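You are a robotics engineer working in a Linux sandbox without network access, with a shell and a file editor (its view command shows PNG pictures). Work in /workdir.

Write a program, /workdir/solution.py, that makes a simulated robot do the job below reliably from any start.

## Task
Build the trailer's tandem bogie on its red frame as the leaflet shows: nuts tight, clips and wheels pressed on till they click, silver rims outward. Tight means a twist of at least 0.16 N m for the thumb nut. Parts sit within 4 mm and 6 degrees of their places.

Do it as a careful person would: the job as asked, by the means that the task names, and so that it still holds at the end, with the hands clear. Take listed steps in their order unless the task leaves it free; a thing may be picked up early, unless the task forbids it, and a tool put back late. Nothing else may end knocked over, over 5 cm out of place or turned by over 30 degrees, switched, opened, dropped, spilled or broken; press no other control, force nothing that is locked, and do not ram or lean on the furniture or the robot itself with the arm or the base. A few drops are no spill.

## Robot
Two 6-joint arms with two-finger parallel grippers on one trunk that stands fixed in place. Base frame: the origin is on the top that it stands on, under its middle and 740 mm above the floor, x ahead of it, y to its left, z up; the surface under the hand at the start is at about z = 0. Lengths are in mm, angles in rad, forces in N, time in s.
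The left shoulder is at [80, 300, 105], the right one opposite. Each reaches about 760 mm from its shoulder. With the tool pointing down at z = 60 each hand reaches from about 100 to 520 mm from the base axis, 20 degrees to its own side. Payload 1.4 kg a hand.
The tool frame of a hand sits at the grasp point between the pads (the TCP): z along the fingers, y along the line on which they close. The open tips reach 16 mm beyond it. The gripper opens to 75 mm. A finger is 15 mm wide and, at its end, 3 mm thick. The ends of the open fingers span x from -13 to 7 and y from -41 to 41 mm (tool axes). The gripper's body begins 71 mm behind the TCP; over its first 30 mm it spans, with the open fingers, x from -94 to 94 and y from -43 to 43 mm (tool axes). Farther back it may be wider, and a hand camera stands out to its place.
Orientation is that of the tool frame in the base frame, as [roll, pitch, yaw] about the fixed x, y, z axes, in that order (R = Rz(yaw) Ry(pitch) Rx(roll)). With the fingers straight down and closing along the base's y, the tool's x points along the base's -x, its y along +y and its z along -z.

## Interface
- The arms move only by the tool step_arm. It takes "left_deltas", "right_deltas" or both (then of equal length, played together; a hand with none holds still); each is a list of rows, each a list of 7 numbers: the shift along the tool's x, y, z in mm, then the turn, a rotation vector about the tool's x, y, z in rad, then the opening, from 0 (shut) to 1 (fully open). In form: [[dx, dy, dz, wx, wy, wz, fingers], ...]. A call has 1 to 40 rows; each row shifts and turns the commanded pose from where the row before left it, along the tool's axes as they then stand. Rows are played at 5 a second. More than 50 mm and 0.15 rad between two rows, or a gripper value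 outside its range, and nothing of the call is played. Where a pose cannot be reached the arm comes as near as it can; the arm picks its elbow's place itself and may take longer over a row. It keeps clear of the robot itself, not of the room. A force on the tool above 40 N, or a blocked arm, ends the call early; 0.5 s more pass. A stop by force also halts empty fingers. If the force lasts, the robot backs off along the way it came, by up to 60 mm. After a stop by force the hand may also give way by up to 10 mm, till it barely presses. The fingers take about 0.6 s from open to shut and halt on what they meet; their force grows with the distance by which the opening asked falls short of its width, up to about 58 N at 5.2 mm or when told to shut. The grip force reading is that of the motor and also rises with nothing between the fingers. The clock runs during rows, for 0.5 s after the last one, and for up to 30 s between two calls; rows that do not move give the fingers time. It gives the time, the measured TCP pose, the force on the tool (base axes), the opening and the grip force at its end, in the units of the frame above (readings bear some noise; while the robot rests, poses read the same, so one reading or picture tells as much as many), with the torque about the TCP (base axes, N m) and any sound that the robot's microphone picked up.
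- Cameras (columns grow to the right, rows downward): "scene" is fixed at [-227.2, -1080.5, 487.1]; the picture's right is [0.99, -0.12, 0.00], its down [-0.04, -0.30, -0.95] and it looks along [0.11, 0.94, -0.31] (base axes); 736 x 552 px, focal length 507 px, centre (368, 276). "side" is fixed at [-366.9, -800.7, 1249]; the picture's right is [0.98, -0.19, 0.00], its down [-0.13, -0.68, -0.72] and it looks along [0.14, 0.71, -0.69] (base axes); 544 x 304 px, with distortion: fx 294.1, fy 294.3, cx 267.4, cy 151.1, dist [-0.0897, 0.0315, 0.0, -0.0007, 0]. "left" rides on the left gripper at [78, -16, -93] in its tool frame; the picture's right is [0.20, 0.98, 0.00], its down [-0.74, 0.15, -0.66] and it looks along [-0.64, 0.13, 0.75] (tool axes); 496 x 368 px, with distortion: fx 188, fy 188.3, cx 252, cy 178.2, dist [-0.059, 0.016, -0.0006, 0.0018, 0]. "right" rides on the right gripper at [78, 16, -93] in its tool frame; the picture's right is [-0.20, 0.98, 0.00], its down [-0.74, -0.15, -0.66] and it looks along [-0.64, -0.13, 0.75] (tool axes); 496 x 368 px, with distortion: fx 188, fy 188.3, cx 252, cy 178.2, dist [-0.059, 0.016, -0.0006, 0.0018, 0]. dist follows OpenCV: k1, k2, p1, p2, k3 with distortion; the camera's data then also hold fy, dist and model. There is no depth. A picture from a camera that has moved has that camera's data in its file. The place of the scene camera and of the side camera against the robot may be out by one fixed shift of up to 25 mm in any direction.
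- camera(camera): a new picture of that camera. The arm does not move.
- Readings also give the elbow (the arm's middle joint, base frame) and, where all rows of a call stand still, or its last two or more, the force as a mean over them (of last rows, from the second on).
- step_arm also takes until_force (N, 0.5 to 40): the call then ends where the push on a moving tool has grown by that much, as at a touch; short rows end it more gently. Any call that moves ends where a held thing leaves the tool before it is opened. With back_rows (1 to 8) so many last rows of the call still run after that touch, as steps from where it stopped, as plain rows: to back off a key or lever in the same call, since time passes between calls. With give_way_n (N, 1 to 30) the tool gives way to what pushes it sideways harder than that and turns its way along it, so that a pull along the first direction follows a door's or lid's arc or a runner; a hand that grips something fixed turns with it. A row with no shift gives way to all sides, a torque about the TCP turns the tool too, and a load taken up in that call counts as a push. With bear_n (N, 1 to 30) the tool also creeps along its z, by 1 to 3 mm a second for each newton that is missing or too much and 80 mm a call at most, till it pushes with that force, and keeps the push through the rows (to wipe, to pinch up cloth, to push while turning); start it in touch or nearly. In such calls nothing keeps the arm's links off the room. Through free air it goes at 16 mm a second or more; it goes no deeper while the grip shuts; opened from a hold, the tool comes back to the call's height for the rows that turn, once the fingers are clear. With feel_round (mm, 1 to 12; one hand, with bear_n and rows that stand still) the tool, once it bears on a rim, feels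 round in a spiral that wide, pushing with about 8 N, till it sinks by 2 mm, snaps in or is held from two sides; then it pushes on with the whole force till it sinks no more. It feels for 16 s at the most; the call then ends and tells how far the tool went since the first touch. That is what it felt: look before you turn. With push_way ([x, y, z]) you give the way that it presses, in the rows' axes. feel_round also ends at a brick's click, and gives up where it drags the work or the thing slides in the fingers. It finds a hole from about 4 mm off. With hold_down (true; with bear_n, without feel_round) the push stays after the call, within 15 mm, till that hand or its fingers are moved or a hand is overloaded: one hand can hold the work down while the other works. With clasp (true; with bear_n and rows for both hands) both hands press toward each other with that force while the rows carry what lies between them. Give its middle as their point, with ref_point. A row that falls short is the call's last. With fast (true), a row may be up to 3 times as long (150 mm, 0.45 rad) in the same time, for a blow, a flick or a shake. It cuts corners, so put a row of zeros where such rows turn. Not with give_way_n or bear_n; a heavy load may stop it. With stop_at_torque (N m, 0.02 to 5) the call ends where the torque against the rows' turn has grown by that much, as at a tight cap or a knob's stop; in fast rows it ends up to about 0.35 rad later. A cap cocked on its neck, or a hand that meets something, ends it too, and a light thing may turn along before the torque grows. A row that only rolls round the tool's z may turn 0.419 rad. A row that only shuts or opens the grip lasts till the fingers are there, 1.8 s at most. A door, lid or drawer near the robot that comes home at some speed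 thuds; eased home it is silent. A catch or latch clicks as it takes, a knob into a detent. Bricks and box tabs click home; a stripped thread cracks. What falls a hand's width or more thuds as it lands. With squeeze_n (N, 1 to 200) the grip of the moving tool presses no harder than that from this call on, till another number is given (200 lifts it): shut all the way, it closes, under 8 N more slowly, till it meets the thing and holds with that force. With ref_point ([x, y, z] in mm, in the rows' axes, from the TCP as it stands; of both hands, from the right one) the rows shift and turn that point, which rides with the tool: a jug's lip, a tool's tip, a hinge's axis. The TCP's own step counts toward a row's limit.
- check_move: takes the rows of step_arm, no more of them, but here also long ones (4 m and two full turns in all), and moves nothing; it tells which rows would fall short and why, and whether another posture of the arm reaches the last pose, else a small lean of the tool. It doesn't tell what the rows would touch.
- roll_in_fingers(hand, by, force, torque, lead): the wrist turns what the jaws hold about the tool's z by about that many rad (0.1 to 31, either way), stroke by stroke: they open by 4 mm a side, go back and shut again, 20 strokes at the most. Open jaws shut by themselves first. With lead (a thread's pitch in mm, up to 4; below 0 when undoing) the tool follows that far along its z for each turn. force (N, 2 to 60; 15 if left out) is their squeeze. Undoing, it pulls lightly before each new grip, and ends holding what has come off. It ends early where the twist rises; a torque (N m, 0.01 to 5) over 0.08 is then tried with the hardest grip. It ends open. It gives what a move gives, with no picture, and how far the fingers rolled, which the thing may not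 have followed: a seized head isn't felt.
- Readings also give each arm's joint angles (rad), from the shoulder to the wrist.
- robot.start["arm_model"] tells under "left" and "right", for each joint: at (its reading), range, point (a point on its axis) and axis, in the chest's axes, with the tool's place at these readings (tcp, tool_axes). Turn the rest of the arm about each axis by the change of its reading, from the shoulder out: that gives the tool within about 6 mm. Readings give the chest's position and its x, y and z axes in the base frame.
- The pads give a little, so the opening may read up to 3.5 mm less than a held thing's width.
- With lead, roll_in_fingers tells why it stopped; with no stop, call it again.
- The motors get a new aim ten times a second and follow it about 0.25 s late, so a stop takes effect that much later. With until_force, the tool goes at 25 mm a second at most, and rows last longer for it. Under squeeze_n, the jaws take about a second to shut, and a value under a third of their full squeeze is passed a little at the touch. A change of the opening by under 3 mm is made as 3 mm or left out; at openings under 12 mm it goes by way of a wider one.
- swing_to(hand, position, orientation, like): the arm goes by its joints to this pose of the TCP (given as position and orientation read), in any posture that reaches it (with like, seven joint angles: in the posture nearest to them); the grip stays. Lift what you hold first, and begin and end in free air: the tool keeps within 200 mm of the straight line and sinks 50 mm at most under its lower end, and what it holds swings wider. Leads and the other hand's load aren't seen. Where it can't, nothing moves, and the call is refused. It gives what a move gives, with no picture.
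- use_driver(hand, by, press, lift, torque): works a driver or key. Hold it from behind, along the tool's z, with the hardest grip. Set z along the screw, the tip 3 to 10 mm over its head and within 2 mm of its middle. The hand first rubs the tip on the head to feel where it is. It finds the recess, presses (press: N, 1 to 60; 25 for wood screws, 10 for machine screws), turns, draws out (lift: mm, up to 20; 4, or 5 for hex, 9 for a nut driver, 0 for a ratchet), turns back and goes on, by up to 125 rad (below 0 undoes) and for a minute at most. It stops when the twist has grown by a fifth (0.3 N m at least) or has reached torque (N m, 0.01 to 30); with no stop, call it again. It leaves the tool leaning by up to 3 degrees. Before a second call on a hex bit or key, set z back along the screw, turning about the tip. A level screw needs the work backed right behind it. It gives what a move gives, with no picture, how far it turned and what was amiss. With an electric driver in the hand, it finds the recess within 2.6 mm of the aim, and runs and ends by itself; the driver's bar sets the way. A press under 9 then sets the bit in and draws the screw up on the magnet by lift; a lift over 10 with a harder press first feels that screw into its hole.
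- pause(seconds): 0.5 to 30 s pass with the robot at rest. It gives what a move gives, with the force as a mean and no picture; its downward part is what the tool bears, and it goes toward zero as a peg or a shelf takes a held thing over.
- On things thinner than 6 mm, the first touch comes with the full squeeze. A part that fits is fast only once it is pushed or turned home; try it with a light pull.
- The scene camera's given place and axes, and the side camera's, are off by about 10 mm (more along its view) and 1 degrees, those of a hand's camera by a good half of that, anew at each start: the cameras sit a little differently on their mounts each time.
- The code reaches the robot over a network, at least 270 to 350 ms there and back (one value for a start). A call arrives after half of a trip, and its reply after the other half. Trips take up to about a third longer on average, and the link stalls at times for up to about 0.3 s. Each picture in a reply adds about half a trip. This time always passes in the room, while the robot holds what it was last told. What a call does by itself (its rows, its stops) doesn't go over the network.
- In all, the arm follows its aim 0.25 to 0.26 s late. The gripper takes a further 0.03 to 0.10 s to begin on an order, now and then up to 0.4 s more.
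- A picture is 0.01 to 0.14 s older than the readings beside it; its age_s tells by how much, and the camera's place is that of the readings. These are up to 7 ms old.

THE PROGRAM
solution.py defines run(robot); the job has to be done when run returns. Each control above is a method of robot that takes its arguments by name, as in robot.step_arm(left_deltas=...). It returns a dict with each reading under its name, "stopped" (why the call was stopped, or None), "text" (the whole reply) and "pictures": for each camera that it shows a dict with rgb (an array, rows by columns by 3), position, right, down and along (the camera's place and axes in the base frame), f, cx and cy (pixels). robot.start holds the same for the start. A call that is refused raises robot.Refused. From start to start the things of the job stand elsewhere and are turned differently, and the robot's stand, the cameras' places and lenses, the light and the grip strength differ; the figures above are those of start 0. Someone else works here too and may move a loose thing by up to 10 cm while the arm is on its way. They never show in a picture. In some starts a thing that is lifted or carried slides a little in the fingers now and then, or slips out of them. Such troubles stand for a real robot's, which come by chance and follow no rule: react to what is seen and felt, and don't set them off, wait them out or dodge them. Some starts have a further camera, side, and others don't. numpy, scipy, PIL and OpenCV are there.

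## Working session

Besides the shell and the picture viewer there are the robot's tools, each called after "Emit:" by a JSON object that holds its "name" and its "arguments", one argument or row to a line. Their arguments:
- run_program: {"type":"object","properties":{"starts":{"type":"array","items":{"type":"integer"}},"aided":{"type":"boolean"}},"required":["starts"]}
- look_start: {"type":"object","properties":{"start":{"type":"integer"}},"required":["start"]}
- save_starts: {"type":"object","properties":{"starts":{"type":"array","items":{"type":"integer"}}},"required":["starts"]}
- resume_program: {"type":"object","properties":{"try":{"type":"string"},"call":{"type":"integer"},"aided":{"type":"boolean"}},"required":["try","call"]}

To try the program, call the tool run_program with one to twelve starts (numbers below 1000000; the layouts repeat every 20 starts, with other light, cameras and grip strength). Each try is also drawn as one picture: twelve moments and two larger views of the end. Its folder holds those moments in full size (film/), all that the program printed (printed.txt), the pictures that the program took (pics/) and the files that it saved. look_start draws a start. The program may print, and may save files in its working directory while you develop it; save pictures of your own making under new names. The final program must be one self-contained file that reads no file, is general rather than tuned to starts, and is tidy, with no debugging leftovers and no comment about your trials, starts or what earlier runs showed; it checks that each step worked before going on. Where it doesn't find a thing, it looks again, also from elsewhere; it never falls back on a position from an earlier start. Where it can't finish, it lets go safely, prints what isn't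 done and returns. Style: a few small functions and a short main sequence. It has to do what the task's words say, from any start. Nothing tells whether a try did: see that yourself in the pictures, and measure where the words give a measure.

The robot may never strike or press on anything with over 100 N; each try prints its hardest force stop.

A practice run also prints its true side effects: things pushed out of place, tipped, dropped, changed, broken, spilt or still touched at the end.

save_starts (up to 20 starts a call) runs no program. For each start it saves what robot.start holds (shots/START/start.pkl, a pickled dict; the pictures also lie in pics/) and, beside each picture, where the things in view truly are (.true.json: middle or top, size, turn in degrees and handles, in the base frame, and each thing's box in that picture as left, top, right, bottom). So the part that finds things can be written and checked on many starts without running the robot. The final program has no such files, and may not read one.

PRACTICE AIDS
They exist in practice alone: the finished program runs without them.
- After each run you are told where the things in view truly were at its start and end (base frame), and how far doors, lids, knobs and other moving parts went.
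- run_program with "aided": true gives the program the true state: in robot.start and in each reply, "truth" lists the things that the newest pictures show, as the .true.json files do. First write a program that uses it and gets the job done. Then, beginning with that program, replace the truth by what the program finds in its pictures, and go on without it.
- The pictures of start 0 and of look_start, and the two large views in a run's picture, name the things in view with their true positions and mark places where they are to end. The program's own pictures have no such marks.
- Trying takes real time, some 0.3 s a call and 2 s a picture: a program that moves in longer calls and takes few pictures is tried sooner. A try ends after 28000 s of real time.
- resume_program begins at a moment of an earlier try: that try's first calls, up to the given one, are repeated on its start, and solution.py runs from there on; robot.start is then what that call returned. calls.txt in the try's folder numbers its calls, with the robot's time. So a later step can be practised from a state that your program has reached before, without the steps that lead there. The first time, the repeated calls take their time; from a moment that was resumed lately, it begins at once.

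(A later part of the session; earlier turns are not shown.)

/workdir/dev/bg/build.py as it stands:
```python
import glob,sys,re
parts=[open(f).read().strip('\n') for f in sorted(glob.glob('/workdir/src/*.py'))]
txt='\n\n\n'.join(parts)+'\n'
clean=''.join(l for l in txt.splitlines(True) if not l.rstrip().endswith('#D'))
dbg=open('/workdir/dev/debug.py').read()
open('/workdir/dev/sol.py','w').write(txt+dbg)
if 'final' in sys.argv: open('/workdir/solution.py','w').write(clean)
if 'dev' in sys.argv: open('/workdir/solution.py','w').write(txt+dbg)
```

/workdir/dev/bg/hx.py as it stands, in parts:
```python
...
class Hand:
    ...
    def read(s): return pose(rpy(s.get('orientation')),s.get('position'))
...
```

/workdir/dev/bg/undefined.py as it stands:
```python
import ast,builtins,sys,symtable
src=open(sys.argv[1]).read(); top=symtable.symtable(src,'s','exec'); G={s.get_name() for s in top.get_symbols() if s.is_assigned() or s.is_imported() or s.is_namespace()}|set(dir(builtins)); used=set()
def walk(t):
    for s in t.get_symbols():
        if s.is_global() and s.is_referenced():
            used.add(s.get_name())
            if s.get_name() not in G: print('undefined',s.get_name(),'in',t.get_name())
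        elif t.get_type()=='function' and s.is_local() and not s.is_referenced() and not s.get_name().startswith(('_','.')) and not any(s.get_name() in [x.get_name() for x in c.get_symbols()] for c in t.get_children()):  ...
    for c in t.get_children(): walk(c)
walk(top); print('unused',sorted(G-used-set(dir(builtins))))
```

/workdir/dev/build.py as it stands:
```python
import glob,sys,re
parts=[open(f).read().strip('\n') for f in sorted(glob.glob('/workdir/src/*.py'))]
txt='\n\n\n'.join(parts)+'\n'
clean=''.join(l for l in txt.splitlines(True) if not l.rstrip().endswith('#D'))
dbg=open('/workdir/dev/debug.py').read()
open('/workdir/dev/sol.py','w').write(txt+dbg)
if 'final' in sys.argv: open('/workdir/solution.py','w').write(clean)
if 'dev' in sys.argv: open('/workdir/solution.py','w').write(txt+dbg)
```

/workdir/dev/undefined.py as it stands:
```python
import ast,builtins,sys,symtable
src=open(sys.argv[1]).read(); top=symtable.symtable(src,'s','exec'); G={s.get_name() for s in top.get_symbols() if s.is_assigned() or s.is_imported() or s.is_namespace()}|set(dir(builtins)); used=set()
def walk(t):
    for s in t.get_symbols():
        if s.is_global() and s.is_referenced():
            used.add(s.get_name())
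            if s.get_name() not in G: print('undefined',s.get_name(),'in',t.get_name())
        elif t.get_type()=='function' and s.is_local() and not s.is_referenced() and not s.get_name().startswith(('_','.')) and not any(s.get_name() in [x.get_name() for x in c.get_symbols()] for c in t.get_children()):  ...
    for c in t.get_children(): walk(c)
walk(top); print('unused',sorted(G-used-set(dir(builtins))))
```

```bash
cd /workdir; ls; wc -l src/*; cat dev/config.json 2>/dev/null; cat config.json 2>/dev/null
```

```text
dev
pics
runs
shots
solution.py
src
src_033
src_034
src_040
src_041
src_043
src_045
src_046
src_047
src_048
src_049
src_055
start0
   163 src/a_geometry.py
   231 src/b_shapes.py
   226 src/c_vision.py
   117 src/d_calibration.py
   214 src/e_finding.py
    81 src/f_heights.py
   218 src/g_motion.py
   175 src/h_bench.py
   295 src/i_planning.py
   610 src/j_steps.py
  2330 total
{"troubles":16,"calls":2400,"flat":1}
```

```bash
cd /workdir/dev; for s in 110 111 112 113 114 115 116 117 118 119; do echo "== $s"; grep "TROUBLE\|CRASH\|POPPED" ../runs/055_start$s/log.txt | cut -c1-170; done
```

```text
== 110
[909] TROUBLE the frame may have moved
[1078] TROUBLE the fingers met something
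[1190] TROUBLE the wheel isn't where it was
[1243] TROUBLE the wheel isn't where it was
[1259] TROUBLE the wheel isn't where it was
[1328] TROUBLE the wheel isn't where it was
[1345] TROUBLE the wheel isn't where it was
== 111
[321] TROUBLE a pose is out of reach
[997] TROUBLE the frame may have moved
[1462] TROUBLE the frame may have moved
[1649] TROUBLE the wheel isn't where it was
== 112
[735] TROUBLE the clip isn't fast
[990] TROUBLE the clip isn't where it was
[1286] TROUBLE the wheel isn't where it was
== 113
[656] TROUBLE the clip isn't fast
[776] TROUBLE the clip isn't fast
[1259] TROUBLE the wheel isn't where it was
[1296] TROUBLE stopped in row 1 (left hand): the held thing left the tool; the commanded pose is now the measured one
== 114
[1048] TROUBLE the wheel isn't where it was
== 115
[100] TROUBLE the leaf spring has moved
[1200] TROUBLE the wheel isn't where it was
== 116
[650] TROUBLE the clip isn't where it was
[1145] TROUBLE the wheel isn't where it was
[1176] TROUBLE stopped in row 1 (right hand): the held thing left the tool; the commanded pose is now the measured one
[1193] TROUBLE the wheel isn't where it was
[1212] TROUBLE the wheel isn't where it was
[1225] TROUBLE no wheel is to be seen
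[1327] TROUBLE the grip on the wheel is wrong
[1352] TROUBLE stopped in row 7 (right hand): the held thing left the tool; the commanded pose is now the measured one
== 117
[62] TROUBLE the leaf spring isn't where it was
[112] TROUBLE the leaf spring has moved
[1056] TROUBLE the fingers met something
[1165] TROUBLE the wheel isn't where it was
[1196] TROUBLE stopped in row 6 (left hand): the held thing left the tool; the commanded pose is now the measured one
== 118
[99] TROUBLE the leaf spring isn't where it was
[964] TROUBLE the fingers met something
[1035] TROUBLE the fingers met something
[1161] TROUBLE the wheel isn't where it was
== 119
[273] TROUBLE the thumb nut has moved
[444] TROUBLE the thumb nut isn't where it was
[1166] TROUBLE the wheel isn't where it was
```

```bash
cd /workdir/src; sed -n 1,330p j_steps.py
```

```text
# ---------------------------------------------------------------- looking, picking, mounting

def look_round(bench, arm, point, radius, sides):
    """Pictures of a place from about these sides."""
    bench.use(arm)
    views = []
    for side in sides:
        tool = viewpoint(bench, arm, point, radius, unit(Z + side), views)
        with shunning(bench, arm, tool):
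            arm.travel(bench.room(), tool, None if arm.part else WIDEST)
        views.append(arm.look())
    return views


@contextmanager
def shunning(bench, arm, tool):
    """Keeps the arm away, from now on, from a pose at which a step goes wrong."""
    try:
        yield
    except Trouble:
        bench.shunned.append((arm, tool))
        raise


def lose(bench, part):
    """Gives up what was known of a part's place."""
    bench.parts.remove(part)
    bench.last_seen = place(part.pose) * [1, 1, 0] if part.quality >= SURE else None
    for arm in bench.arms:
        arm.part = None if arm.part is part else arm.part
    raise Trouble(f"the {part.kind.name} isn't where it was")


def dismiss(bench, part):
    """Takes what looked like a part for something else."""
    bench.mistaken.append((WASHER.shape, part.pose))
    lose(bench, part)


def search(bench, kind):
    """Looks for a missing part: round where it was last seen, or else over the whole table."""
    point, bench.last_seen = bench.last_seen, None
    if point is not None:
        views = look_round(bench, bench.nearest_arm(point), point, 140, (.5 * Y, -.5 * Y, -.5 * X, .5 * X))
    else:
        views, bench.standard = [], max(bench.standard - .025, .42)
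        for arm in bench.arms:
            bench.use(arm)
            for q in mirrored(arm, shaken(4)):
                with suppress(Trouble):
                    arm.travel(bench.room(), arm.tool(q), 0)
                views.append(arm.look())
    bench.search(kind, views, True)
    bench.forget([(kind.shape, part.pose) for part in bench.loose(kind)])
    log("searched", kind.name, [(show(part.pose), round(part.quality, 2)) for part in bench.loose(kind)])  #D
    if point is None and not bench.loose(kind):
        bench.mistaken = []


def inspect(bench, arm, part):
    """Takes a part's pose from close by."""
    kind, point = part.kind, place(part.pose)
    side = unit(part.pose[:3, 2 if kind is WHEEL else 0] * [1, 1, 0] + .01 * Y) * (1.3 if kind is WHEEL else .8)
    inward = np.cross(Z, side) * np.sign(np.cross(side, Z) @ point)
    sides = (side, -side, inward) if kind.shape.radius < 20 else (side, -side)
    views, screens = look_round(bench, arm, point, kind.shape.radius, sides), bench.near(point, part)
    found = refit(part, views, screens)
    log("inspect", kind.name, arm.side, show(found.pose), round(found.quality, 2), place(found.pose) - point)  #D
    at_seat = bench.seat_under(found) is not None
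    as_expected = part.quality >= SURE and length(place(found.pose) - point) < 8
    least = SURE if kind is WASHER else .3 if as_expected else .42 if at_seat or kind is WHEEL else bench.standard
    if not distinct([found], [] if at_seat else bench.things(part), least):
        dismiss(bench, part)
    part.pose = turned_to(kind, found.pose, part.pose[:3, 2])
    if kind is WHEEL:
        turn_silver_up(part, views, screens)
        if part.silver < .4:
            turn_silver_up(part, look_round(bench, arm, point, 90, (3 * side, -3 * side)), screens)
    part.quality = max(part.quality, found.quality)
    part.seen_by.append(arm)


def pick(bench, arm, part, tool, grasp):
    """Grips a loose part."""
    kind, grip, screens = part.kind, inv(part.pose) @ tool, bench.near(place(part.pose), part)
    hover = shift(max(apply(part.pose, kind.shape.corners)[:, 2].max() + 28 - tool[2, 3], 25) * Z) @ tool
    arm.travel(bench.room(), hover, grasp.width + CLEARANCE)
    arm.settle(hover, 2)
    for view in views_of(place(part.pose), [arm.look()], screens, 1):
        doubt = doubts((1.5, 1.5, .6), (.5, .5, .1 if kind.round and abs(part.pose[2, 2]) > .9 else 2))
        T, quality = presence(kind.shape, part.pose, [view], screens, doubt)
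        log("hover", kind.name, round(quality, 2), difference(T, part.pose)[:3], difference(T, part.pose)[3:] / DEG, show(tool))  #D
        if quality > .3:
            part.pose, tool = T, T @ grip
        elif not part.tries:
            part.tries = 1
            raise Trouble(f"the {kind.name} has moved")
    left = arm.creep(tool, -Z, 7)
    if left > kind.play[0]:
        raise Trouble("the fingers met something")
    arm.settle(shift(max(left, 0) * Z) @ tool, 1.2, 3)
    planned = inv(grip @ shift(PAD) @ turn(X, -grasp.slant) @ shift(-PAD))
    held = nudge(planned, difference(inv(arm.pose) @ part.pose, inv(grip)) * [1, 0, 1, 0, 1, 0])
    arm.grip(0)
    log("gripped", round(left, 1), arm.opening, difference(held, planned)[:3])  #D
    if not grasp.width - (9 if grasp.slant else 4) < arm.opening < grasp.width + 1.5:
        if kind is AXLE and grasp.width < arm.opening < 15:
            part.pose, part.seen_by = part.pose @ turn(Z, 30 * DEG), [arm]
        arm.grip(grasp.width + CLEARANCE)
        raise Trouble(f"the grip on the {kind.name} is wrong")
    arm.part, arm.held, arm.taken, arm.grasp = part, held, held, grasp
    part.tries, part.quality = 0, 1
    bench.homes.append((kind, part.pose))


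def ease_off(bench, arm):
    """Draws a nut, clip or wheel that was gripped on its seat off gently; one that holds on stays there."""
    part, kind, seat = arm.part, arm.part.kind, bench.seat_under(arm.part)
    if kind in FASTENINGS and seat is not None:
        out = unit(entry(kind, bench.frame @ kind.seats[seat]))
        if not arm.draws(arm.pose, out, 36 if kind is WHEEL else 7):
            bench.put(let_go(bench, arm), seat, kind is not NUT)
            suspect_next(bench)
            raise Trouble(f"the {kind.name} holds")


def fetch(bench, kind):
    """Picks up the next part of a kind; returns the arm that holds it."""
    while bench.loose(kind):
        part, arm, tool, grasp = choose_pick(bench, kind)
        if tool is None:
            part.tries += 1
            if part.tries > 2:
                dismiss(bench, part)
        elif arm in part.seen_by:
            bench.use(arm)
            part.seen_by = []
            with shunning(bench, arm, tool):
                pick(bench, arm, part, tool, grasp)
            ease_off(bench, arm)
            return arm
        inspect(bench, arm, part)
    raise Trouble(f"no {kind.name} is to be seen")


def seek_frame(bench, arm):
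    """Takes the frame's pose anew, from several sides."""
    views = look_round(bench, arm, place(bench.frame), 170, (.5 * Y, -.5 * Y, -.5 * X))
    bogie, rough = bench.bogie(), find_frame(views)
    starts = [bench.frame, rough if rough[:3, 0] @ bench.frame[:3, 0] > 0 else rough @ turn(Z, np.pi)]
    starts += [climb(bogie, T, views, doubts((8, 8, 2), (2, 2, 4))) for T in starts]
    sightings, doubt = [(bogie, view) for view in views], doubts((9, 9, .5), (.2, .2, 4))
    T, share, _ = fullest(refine(sightings, T, doubt, flattened(T), (7, 5, 4, 3, 2, 2), load_of(arm)) for T in starts)
    log("sought", round(share, 2), difference(T, bench.frame)[:3], difference(T, bench.frame)[3:] / DEG)  #D
    if share > .35:
        bench.frame_sought = bench.step
        if length(difference(T, bench.frame) / doubts((4, 4, 20), (20, 20, 1.5))) > 1:
            bench.move_frame(flattened(T))


def load_of(arm):
    return [(arm.part.kind.shape, arm.pose @ arm.held)] if arm.part else []


def locate_frame(bench, arm, view):
    """The frame's pose as this picture has it; where that is in doubt, the frame is sought anew."""
    sightings, doubt = [(bench.bogie(), view)], doubts((3, 3, 1.2), (.3, .3, 1.5))
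    screens = load_of(arm) + [(p.kind.shape, p.pose) for p in bench.parts if not p.checked and p is not arm.part
                              and length(place(p.pose) - place(bench.frame)) < 230]
    T, share, _ = refine(sightings, bench.frame, doubt, None, (6, 4, 3, 2), screens)
    if share < .62:
        starts = [T, *nudge(bench.frame, box((-6, 0, 6), (-6, 0, 6)) @ np.eye(6)[:2])]
        T, share = best_fit(sightings, starts, doubt, bench.frame, screens, .006)
    move = difference(T, bench.frame) * [1, 1, 0, 0, 0, 1]
    log("frame", round(share, 2), difference(T, bench.frame)[:3], difference(T, bench.frame)[3:] / DEG)  #D
    if share < .43 + .17 * ramp(length(move / doubts(1, .5)), 4, 8) and bench.step > bench.frame_sought + 1:
        seek_frame(bench, arm)
        raise Trouble("the frame may have moved")
    bench.move_frame(nudge(bench.frame, move * .7 * ramp(share, .5, .65)))
    return T if share > .4 else bench.frame


def reach_in(bench, arm, grip, opening, play=4):
    """Lowers the hand to a tool pose that is given from the frame; returns the frame's pose as the hand sees it."""
    bench.use(arm)
    over = shift(max(88 - grip[2, 3], 24) * Z)
    with shunning(bench, arm, bench.frame @ grip):
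        arm.travel(bench.room(), over @ bench.frame @ grip, opening)
        frame = locate_frame(bench, arm, arm.look())
        arm.settle(over @ frame @ grip)
        if arm.creep(frame @ grip, -Z, 5) > play:
            raise Trouble("the fingers met something")
    return frame


def make_room(bench):
    """Drags the bare frame a little way, if the wheels would have no room where it stands."""
    site = choose_site(bench)
    if site is not None:
        arm, grip = choose_hold(bench, site)
        reach_in(bench, arm, grip, 28)
        arm.grip(0)
        grip = inv(bench.frame) @ arm.pose
        arm.creep(site @ grip, unit(place(site @ grip) - place(arm.pose)), 8)
        arm.relax()
        bench.move_frame(flattened(arm.pose @ inv(grip)))
        log("dragged", arm.opening, arm.force, difference(bench.frame, site) / doubts(1, 1))  #D
        arm.grip(28)
        seek_frame(bench, arm)


def measure_load(arm, view):
    """Takes from a picture how the part sits in the fingers; a small one's distance counts in full once it has slid."""
    shape, own, near = arm.part.kind.shape, copy(view), np.arange(-6, 7, 3)
    own.pose = arm.mount
    swing, toll = .6 if shape is AXLE.shape else 3, .012 if shape is WHEEL.shape else .02
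    starts = [climb(shape, arm.held, [own], doubts((3, .2, 2), (.1, 2.3 * swing, .1)))]
    starts += list(shift(box(near, [0], near)) @ arm.held)
    T, _ = best_fit([(shape, own)], starts, doubts((3, .3, 3), (.5, swing, .5)), arm.held, toll=toll)
    log("load", round(_, 2), difference(T, arm.held)[:3], difference(T, arm.held)[3:] / DEG, arm.opening)  #D
    slide, sight = place(T) - place(arm.taken), unit(place(T) - place(arm.mount))
    trust = max(ramp(shape.radius, 0, 45), ramp(length(np.cross(slide, sight)), 1.5, 3))
    arm.held = shift((trust - 1) * (slide @ sight) * sight) @ T


def check_load(bench, arm, gone=False):
    """Notices when the part has left the fingers."""
    if arm.part and (gone or arm.opening < 4):
        arm.part.pose = arm.pose @ arm.held
        lose(bench, arm.part)


def let_go(bench, arm):
    part, arm.part = arm.part, None
    arm.relax()
    part.pose = arm.pose @ arm.held
    if arm.opening > WIDEST - 3:  # the fingers leave out so small a change, unless it follows a hard squeeze
        arm.grip(0, 27)
    arm.grip(arm.grasp.width + CLEARANCE)
    return part


def lay_down(bench, arm):
    """Lets go just above the table, where the part comes to rest."""
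    part = let_go(bench, arm)
    part.pose = levelled(part.kind, part.pose)
    arm.rise(bench.room())


def set_down(bench, arm, tool):
    """Lays the held part on the table, to be gripped anew."""
    kind, hover = arm.part.kind, shift(25 * Z) @ tool
    arm.travel(bench.room(), hover)
    check_load(bench, arm)
    measure_load(arm, arm.look())
    arm.settle(hover, 2)
    fingers = apply(tool, finger_points(arm.grasp.width + CLEARANCE))
    lowest = min(bottom(kind.shape, tool @ arm.held), fingers[:, 2].min())
    arm.creep(shift(-(lowest + 1) * Z) @ tool, -Z, 4)
    lay_down(bench, arm)


def lies_flat(part):
    return part.kind is WHEEL and abs(part.pose[2, 2]) > .75


def stand_up(bench, wheel):
    """Stands a flat wheel on its tread. It is too wide to be gripped, but wedges between the open fingers."""
    arm, tool, tipping = choose_tipping(bench, wheel)
    bench.use(arm)
    wheel.seen_by = []
    with shunning(bench, arm, tool):
        arm.travel(bench.room(), shift(35 * Z) @ tool, WIDEST)
        arm.settle(shift(35 * Z) @ tool, 1.5)
        if arm.creep(tool, -Z, 7) > 5:
            raise Trouble("the fingers met something")
        arm.settle(tool, 1.2, 3)
        arm.creep(tool @ shift(13 * X), tool[:3, 0], 3)
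        arm.grip(0, 15)
        log("wedged", arm.opening)  #D
        arm.part, arm.held, arm.grasp = wheel, inv(tool @ shift(9 * X)) @ wheel.pose, Grip(WIDEST, False, 0)
        arm.taken, wheel.bound = arm.held, bench.free_seats(WHEEL)[0]
        arm.travel(bench.room(), tipping[0])
        check_load(bench, arm)
    arm.follow(arm.solved(tipping[1:]))
    lay_down(bench, arm)


def line_up(bench, arm, goal, away):
    """Holds the part off its goal on the frame, by pictures of both; returns the tool pose for the goal."""
    tool = bench.frame @ goal @ inv(arm.held)
    for _ in range(3):
        arm.settle(shift(away) @ tool, 1.5)
        check_load(bench, arm)
        view = arm.look()
        measure_load(arm, view)
        tool, before = locate_frame(bench, arm, view) @ goal @ inv(arm.held), tool
        if length(place(tool) - place(before)) < 4:
            break
    return tool


# Rounds of offsets at which a part feels for its seat: the real part counts the first way, the imaginary the second.
FEELS = dict.fromkeys(KINDS, [(0, 2.2, -2.2), (0, 4.4, -4.4, 2j, -2j),
                              (0, 3 + 2j, 3 - 2j, -3 + 2j, -3 - 2j, 6.6, -6.6)])
FEELS[CLIP] = [(0, 1 + 1.3j, 1 - 1.3j), (0, 2, 2.6j, -2.6j), (0, 2 + 2j, 2 - 2j, -2, 4j, -4j)]
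FEELS[AXLE] = [(0, 2j, -2j), (0, 2, -2, 2 + 2j, 2 - 2j), (0, -2 + 2j, -2 - 2j, 4, -4)]


def feeling_ways(bench, arm, goal):
    """The two nudges by which the held part feels for its seat: along the line of sight, and across it.

    But a clip, which must keep its place along the axle, goes inward, and an axle turns by degrees."""
    kind, pose = arm.part.kind, bench.frame @ goal
    out, sight = unit(entry(kind, pose)), place(pose) - place(pose @ inv(arm.held) @ arm.mount)
    along = {CLIP: -goal[0, 3] * bench.frame[:3, 0], AXLE: pose[:3, 2], WHEEL: -sight}.get(kind, sight)
    across = unit(np.cross(along, out))
    return np.r_[0 * Z, DEG * Z] if kind is AXLE else np.r_[np.cross(out, across), 0 * Z], np.r_[across, 0 * Z]


def lead_in(bench, arm, seat, tool):
    """Brings the held part on to its seat as far as it goes without force, feeling for the way if need be."""
    kind, goal = arm.part.kind, inv(bench.frame) @ tool @ arm.held
    raised = length(place(goal) - place(kind.seats[seat]))
    out, reach = unit(entry(kind, bench.frame @ goal)), kind.entry - raised
    arm.travel(bench.room(), shift(out * reach) @ tool)
    axle = bare_axle(bench, seat) if kind is CLIP else None
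    if axle and not sits(bench, axle, axle.pose, arm.look(), 0):
        check_seated(bench, axle, 0)
        arm.travel(bench.room(), shift(out * reach) @ tool)
```

```bash
cd /workdir/src; sed -n 330,620p j_steps.py
```

```text
        arm.travel(bench.room(), shift(out * reach) @ tool)
    for offsets in FEELS[kind]:
        tool, back = line_up(bench, arm, goal, out * reach), reach
        first, second = feeling_ways(bench, arm, goal)
        for offset in offsets:
            aimed = nudge(tool @ arm.held, offset.real * first + offset.imag * second) @ inv(arm.held)
            arm.settle(shift(out * back) @ aimed)
            left = arm.creep(aimed, -out, 3)
            if kind is AXLE and left > kind.play[1]:
                log("stuck", round(left, 1)); arm.look()  #D
                arm.press(-12 * Z, PAD)
                left = arm.creep(aimed, -out, 3)
            log("led in", kind.name, seat, offset, round(left + raised, 1), difference(arm.pose, aimed)[:3], arm.force, show(tool))  #D
            if left + raised < kind.play[1]:
                return
            arm.relax()
            back = min(left + 6, reach)
            if not arm.draws(aimed, out, back):
                log("caught")  #D
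                return
        arm.creep(shift(out * reach) @ tool, out, 6)
    arm.grasp = arm.grasp._replace(mounts=False)
    raise Trouble(f"the {kind.name} doesn't go on")


def deliver(bench, arm):
    """Takes the held part to its seat, or to a stop on the way."""
    seat, tool = choose_drop(bench, arm)
    with shunning(bench, arm, tool):
        if seat is None:
            return set_down(bench, arm, tool)
        arm.sounds = ""
        lead_in(bench, arm, seat, tool)
    bench.put(let_go(bench, arm), seat, "snap" in arm.sounds)


# ---------------------------------------------------------------- fastening and checking

def meets_twist(arm, path, torque):
    """Turns the hand along a path; returns whether a twist of that much stopped it."""
    try:
        arm.follow(path, stop_at_torque=torque)
    except Trouble as trouble:
        if "torque" not in str(trouble):
            raise
        return True
    return False


def screw(bench, nut):
    """Turns a nut down its stud, stroke by stroke, and at last slowly with a hard grip; returns whether it is tight.

    A nut that turns without end is upside down."""
    arm, tools = choose_stroke(bench, nut)
    grips, down, wide = inv(bench.frame) @ shift(2 * Z) @ tools, False, NUT.widths[0] + CLEARANCE
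    for stroke in range(8 * 48 // len(tools) + 2):
        if stroke % 4 == 0:
            tools = reach_in(bench, arm, grips[0], wide) @ grips
        path = arm.solved(tools)
        arm.settle(tools[0], 1.2, 3)
        arm.grip(0, 200 if down else 20)
        if arm.opening < 18:
            arm.grip(wide)
            return False
        slowly = np.linspace(path[:-1], path[1:], 4, axis=1)[:6, 1:].reshape(-1, 6)
        opening, start = arm.opening, arm.pose  #D
        stopped = meets_twist(arm, slowly, .3) if down else meets_twist(arm, path[1:], .15)
        log("stroke", down, stopped, round(length(untwist(inv(start) @ arm.pose)[3:]) / DEG), opening, arm.opening, arm.torque, arm.force, difference(arm.pose @ shift(PAD), start @ shift(PAD))[:3])  #D
        arm.relax()
        arm.grip(wide)
        if down and stopped:
            return True
        down = stopped
        arm.follow(path[length(path - arm.q).argmin()::-1])
    nut.seat, nut.pose = None, nut.pose @ FLIP
    return False


def press(bench, clip):
    """Presses a clip home with the shut fingertips, harder and harder; returns whether it clicked.

    One that doesn't click sits off its place, and has to be put on anew."""
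    arm, grip = choose_press(bench, clip)
    arm.sounds = ""
    tool = reach_in(bench, arm, shift(-5 * Z) @ grip, 0, 10) @ shift(-5 * Z) @ grip
    for force in (22, 28, 33, 37, 44):
        if "snap" not in arm.sounds and length(difference(arm.pose @ shift(TIP), tool @ shift(TIP))[:3]) < 8:
            log("press", force, difference(arm.pose @ shift(TIP), tool @ shift(TIP))[:3], arm.force)  #D
            with suppress(Trouble):
                arm.press(-force * Z, TIP)
    log("pressed", difference(arm.pose @ shift(TIP), tool @ shift(TIP))[:3], arm.sounds)  #D
    if "snap" in arm.sounds:
        bench.suspects = []
    else:
        clip.seat = None
    return "snap" in arm.sounds


def pinch(bench, wheel):
    """Presses a wheel home between the fingers, against the spring; returns whether it clicked.

    One that fails twice may be the wrong way round, and has to come off."""
    arm, grip = choose_pinch(bench, wheel)
    arm.sounds = ""
    reach_in(bench, arm, grip, WIDEST)
    for squeeze in (25, 25, 35, 35, 45, 45, 200, 200):
        if "snap" not in arm.sounds:
            arm.grip(0, squeeze)
            log("pinched", squeeze, arm.opening, arm.sounds)  #D
    arm.grip(WIDEST)
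    if "snap" not in arm.sounds and wheel.tries > 1:
        wheel.seat, wheel.silver, wheel.tries = None, 0, 0
    return "snap" in arm.sounds


FASTENINGS = {NUT: screw, CLIP: press, WHEEL: pinch}


def sits(bench, part, seat, view, slack):
    """Whether a picture shows a part within some slack of its seat, rather than farther out or elsewhere."""
    kind, screens = part.kind, bench.near(place(seat), part)
    poses = shift(np.outer([*range(0, slack + 1, 3), slack + 6], unit(entry(kind, seat)))) @ seat
    *within, (_, beyond) = fits = [presence(kind.shape, T, [view], screens, doubts(1.5, 1.5)) for T in poses]
    log("SEATED", kind.name, part.seat, *[(round(float(q), 2), difference(T, seat)[:3].round().tolist()) for T, q in fits])  #D
    least = max(.48 if kind in (WASHER, CLIP) else .34, beyond - .06)
    return any(quality > least and length(difference(T, expected) / doubts((5, 5, 3.5), 6)) < 1
               for (T, quality), expected in zip(within, poses))


def check_seated(bench, part, slack):
    """Looks whether a part sits on its seat, in doubt from two more sides; if not, it is loose."""
    arm, kind = bench.busy, part.kind
    arm.rise(bench.room())
    for side in (None, .7 * bench.frame[:3, 0], -.7 * bench.frame[:3, 0]):
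        view = arm.look() if side is None else look_round(bench, arm, place(part.pose), kind.shape.radius, [side])[0]
        if sits(bench, part, locate_frame(bench, arm, view) @ kind.seats[part.seat], view, slack):
            return
    if not part.fast:
        part.seat, part.checked = None, False
        raise Trouble(f"the {kind.name} isn't on its seat")


def bare_axle(bench, seat):
    """The axle under a clip's seat, unless its other clip holds it already."""
    held = any(part.kind is CLIP and part.fast and part.seat % 2 == seat % 2 for part in bench.parts)
    return None if held else next(part for part in bench.parts if part.kind is AXLE and part.seat == seat % 2)


def secure(bench, part):
    """Fastens a part that has been put on, if need be, and checks it."""
    fasten = FASTENINGS.get(part.kind)
    if fasten and not part.fast and part.tries < 4:
        if part.tries:
            check_seated(bench, part, 6)
        part.tries += 1
        part.fast = fasten(bench, part)
        if not part.fast:
            raise Trouble(f"the {part.kind.name} isn't fast")
    check_seated(bench, part, 0)
    part.checked = True


# ---------------------------------------------------------------- the job

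PATIENCE = 50  # steps without a further part in place


def advance(bench, kind):
    """Takes the next step with the parts of a kind."""
    if bench.busy and bench.busy.part:
        return deliver(bench, bench.busy)
    for part in sorted(bench.parts, key=lambda part: KINDS.index(part.kind)):
        if part.seat is not None and not part.checked:
            return secure(bench, part)
    if bench.last_seen is not None or not bench.loose(kind):
        search(bench, kind)
    for wheel in filter(lies_flat, bench.loose(kind)):
        if wheel.tries < 6:
            if not wheel.seen_by:
                return inspect(bench, bench.nearest_arm(place(wheel.pose)), wheel)
            wheel.tries += 1
            return stand_up(bench, wheel)
    deliver(bench, fetch(bench, kind))


def recover(bench, arm, trouble):
    """Takes the strain off an arm after a step has gone wrong, and lifts it clear."""
    with suppress(Trouble):
        arm.relax()
        check_load(bench, arm, "left the tool" in str(trouble))
    with suppress(Trouble):
        if not arm.part and arm.fingers < arm.opening - 2:
            arm.grip(arm.opening + CLEARANCE)
        arm.rise(bench.room())


def suspect_next(bench):
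    """Has the next of the clips that may have popped pressed home again."""
    if bench.suspects:
        clip = bench.suspects.pop(0)
        clip.fast, clip.checked, clip.tries = False, False, 1
        log("POPPED", clip.seat)  #D


def heed_pop(bench, arm, clips):
    """After a pop, the clips are suspect, the nearest to the hand first."""
    point, arm.popped = arm.popped, None
    if point is not None:
        bench.suspects = sorted(clips, key=lambda clip: length(place(clip.pose) - point))
        suspect_next(bench)


def attempt(bench, step, *arguments):
    """Takes a step; returns whether it worked."""
    bench.step += 1
    clips = [part for part in bench.parts if part.kind is CLIP and part.fast]
    checkpoint(bench, (bench.unfinished() or [WHEEL])[0])  #D
    try:
        step(bench, *arguments)
        return True
    except Exception as trouble:
        log("TROUBLE", trouble, *([] if isinstance(trouble, Trouble) else ["CRASH", traceback.format_exc()]))  #D
        print(f"Step {bench.step} didn't work: {trouble}")
        if isinstance(trouble, NoRoom):
            bench.trim()
        if bench.busy:
            recover(bench, bench.busy, trouble)
        troubled()  #D
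        return False
    finally:
        for arm in bench.arms:
            heed_pop(bench, arm, clips)


def insist(bench, step, times):
    """Takes a step till it works, some times at most; returns whether it did."""
    return any(attempt(bench, step) for _ in range(times))


def check_rims(bench):
    """Looks at the wheels from both sides of the bogie; one that shows its dark side doesn't count as done."""
    for wheels in WHEEL.seats.reshape(2, 2, 4, 4):
        T = bench.frame @ wheels.mean(0)
        view = look_round(bench, bench.nearest_arm(place(T)), place(T), 130, [3 * T[:3, 2]])[0]
        for part in bench.parts:
            if part.kind is WHEEL and part.checked and part.pose[:3, 2] @ T[:3, 2] > 0:
                log("rim", part.seat, round(shine(part.pose, view, []), 2))  #D
                part.fast = part.fast and shine(part.pose, view, []) > -.2


def withdraw(bench):
    """Lays down what is still held, and parks the arms."""
    arm = bench.busy
    if arm and arm.part:
        arm.grasp = arm.grasp._replace(mounts=False)
        deliver(bench, arm)
    bench.use(None)


def build(bench):
    insist(bench, make_room, 3)
    record, last_step = 0, PATIENCE
    while bench.unfinished() and bench.step < last_step:
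        attempt(bench, advance, bench.unfinished()[0])
        if (done := sum(part.checked for part in bench.parts)) > record:
            record, last_step = done, bench.step + PATIENCE
    attempt(bench, check_rims)
    insist(bench, withdraw, 5)


def report(bench):
    undone = bench.unfinished() + [part.kind for part in bench.parts if part.kind in FASTENINGS and not part.fast]
    names = [kind.name + "s" for kind in KINDS if kind in undone]
    print("Not done: " + ", ".join(names) if names else "The bogie is built.")


def run(robot):
    bench = Bench(robot)
    if insist(bench, Bench.look_over, 3):
        build(bench)
    report(bench)
```

```bash
cd /workdir/dev; echo '{"troubles":16,"calls":2400,"flat":0}' > config.json; python build.py final; cd ..; wc solution.py; awk 'length>120' solution.py | wc -l; grep -n "#D\|log(\|open(\|pickle\|truth\|checkpoint\|troubled\|traceback" solution.py; cd dev; python undefined.py ../solution.py | grep -v "unused local"; cd ..; python -c "import ast;ast.parse(open('solution.py').read())"; mkdir -p src_056; cp src/* src_056/; cp solution.py src_056/solution_final.txt; md5sum solution.py; sed -n 1,40p solution.py
```

```text
  2300  14712 111173 solution.py
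0
441:        red, green, blue = np.moveaxis(np.log(cv2.GaussianBlur(self.rgb, (0, 0), .7).astype(np.float32) + 6), -1, 0)
947:        tones.append(np.log(view.rgb.reshape(-1, 3)[cells[seen]].mean(1) + 6))
1651:            merit = np.log(steps + 1e-3) * 3 - cost[stroke].mean() - 4 * abs(tilt) - .3 * (arm is not bench.busy)
unused ['AXLE_HEIGHT', 'run']
96e81c9b7c8a3638c9011abac47a1723  solution.py
"""Builds the trailer's tandem bogie: springs, washers, thumb nuts, axles, clips, wheels.

Both hand cameras survey the table and calibrate the arms on the red frame. Every part is
found by fitting its shape to pictures, gripped in a way that both its pick and its seat allow
(by way of a free spot on the table if need be), put on, and checked in a picture.
Lengths are in mm, angles in rad; a pose is a 4 x 4 matrix, and most functions take stacks.
"""
import itertools
from collections import namedtuple
from contextlib import contextmanager, suppress
from copy import copy
from functools import cache

import cv2
import numpy as np
from scipy.ndimage import gaussian_filter1d
from scipy.optimize import least_squares, linear_sum_assignment
from scipy.spatial import ConvexHull
from scipy.spatial.transform import Rotation

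RNG = np.random.default_rng(0)
DEG = np.pi / 180
X, Y, Z = np.eye(3)


class Trouble(Exception):
    """A step didn't work."""


class NoRoom(Trouble):
    """No pose of the hand will do for a step."""


class Short(Trouble):
    """The arm couldn't go all the way."""


# ---------------------------------------------------------------- poses and kinematics

def shift(p):
```

```bash
cd /workdir; grep -n "AXLE_HEIGHT" src/*.py dev/*.py | grep -v "^dev/sol.py" | head
```

```text
src/b_shapes.py:209:RAILS, AXLES, AXLE_HEIGHT = (-34, 34), (-52.4, 52.4), 57
src/b_shapes.py:220:            [shift([0, y, AXLE_HEIGHT]) @ turn(Z, np.pi / 2) @ ON_Y for y in AXLES], [ON_Y], [FLIP], 4, 21, (4, 8.5))
src/b_shapes.py:224:             [shift([72 * s, y, AXLE_HEIGHT]) @ turn(Z, s * np.pi / 2) @ ON_Y for s in (-1, 1) for y in AXLES],
```

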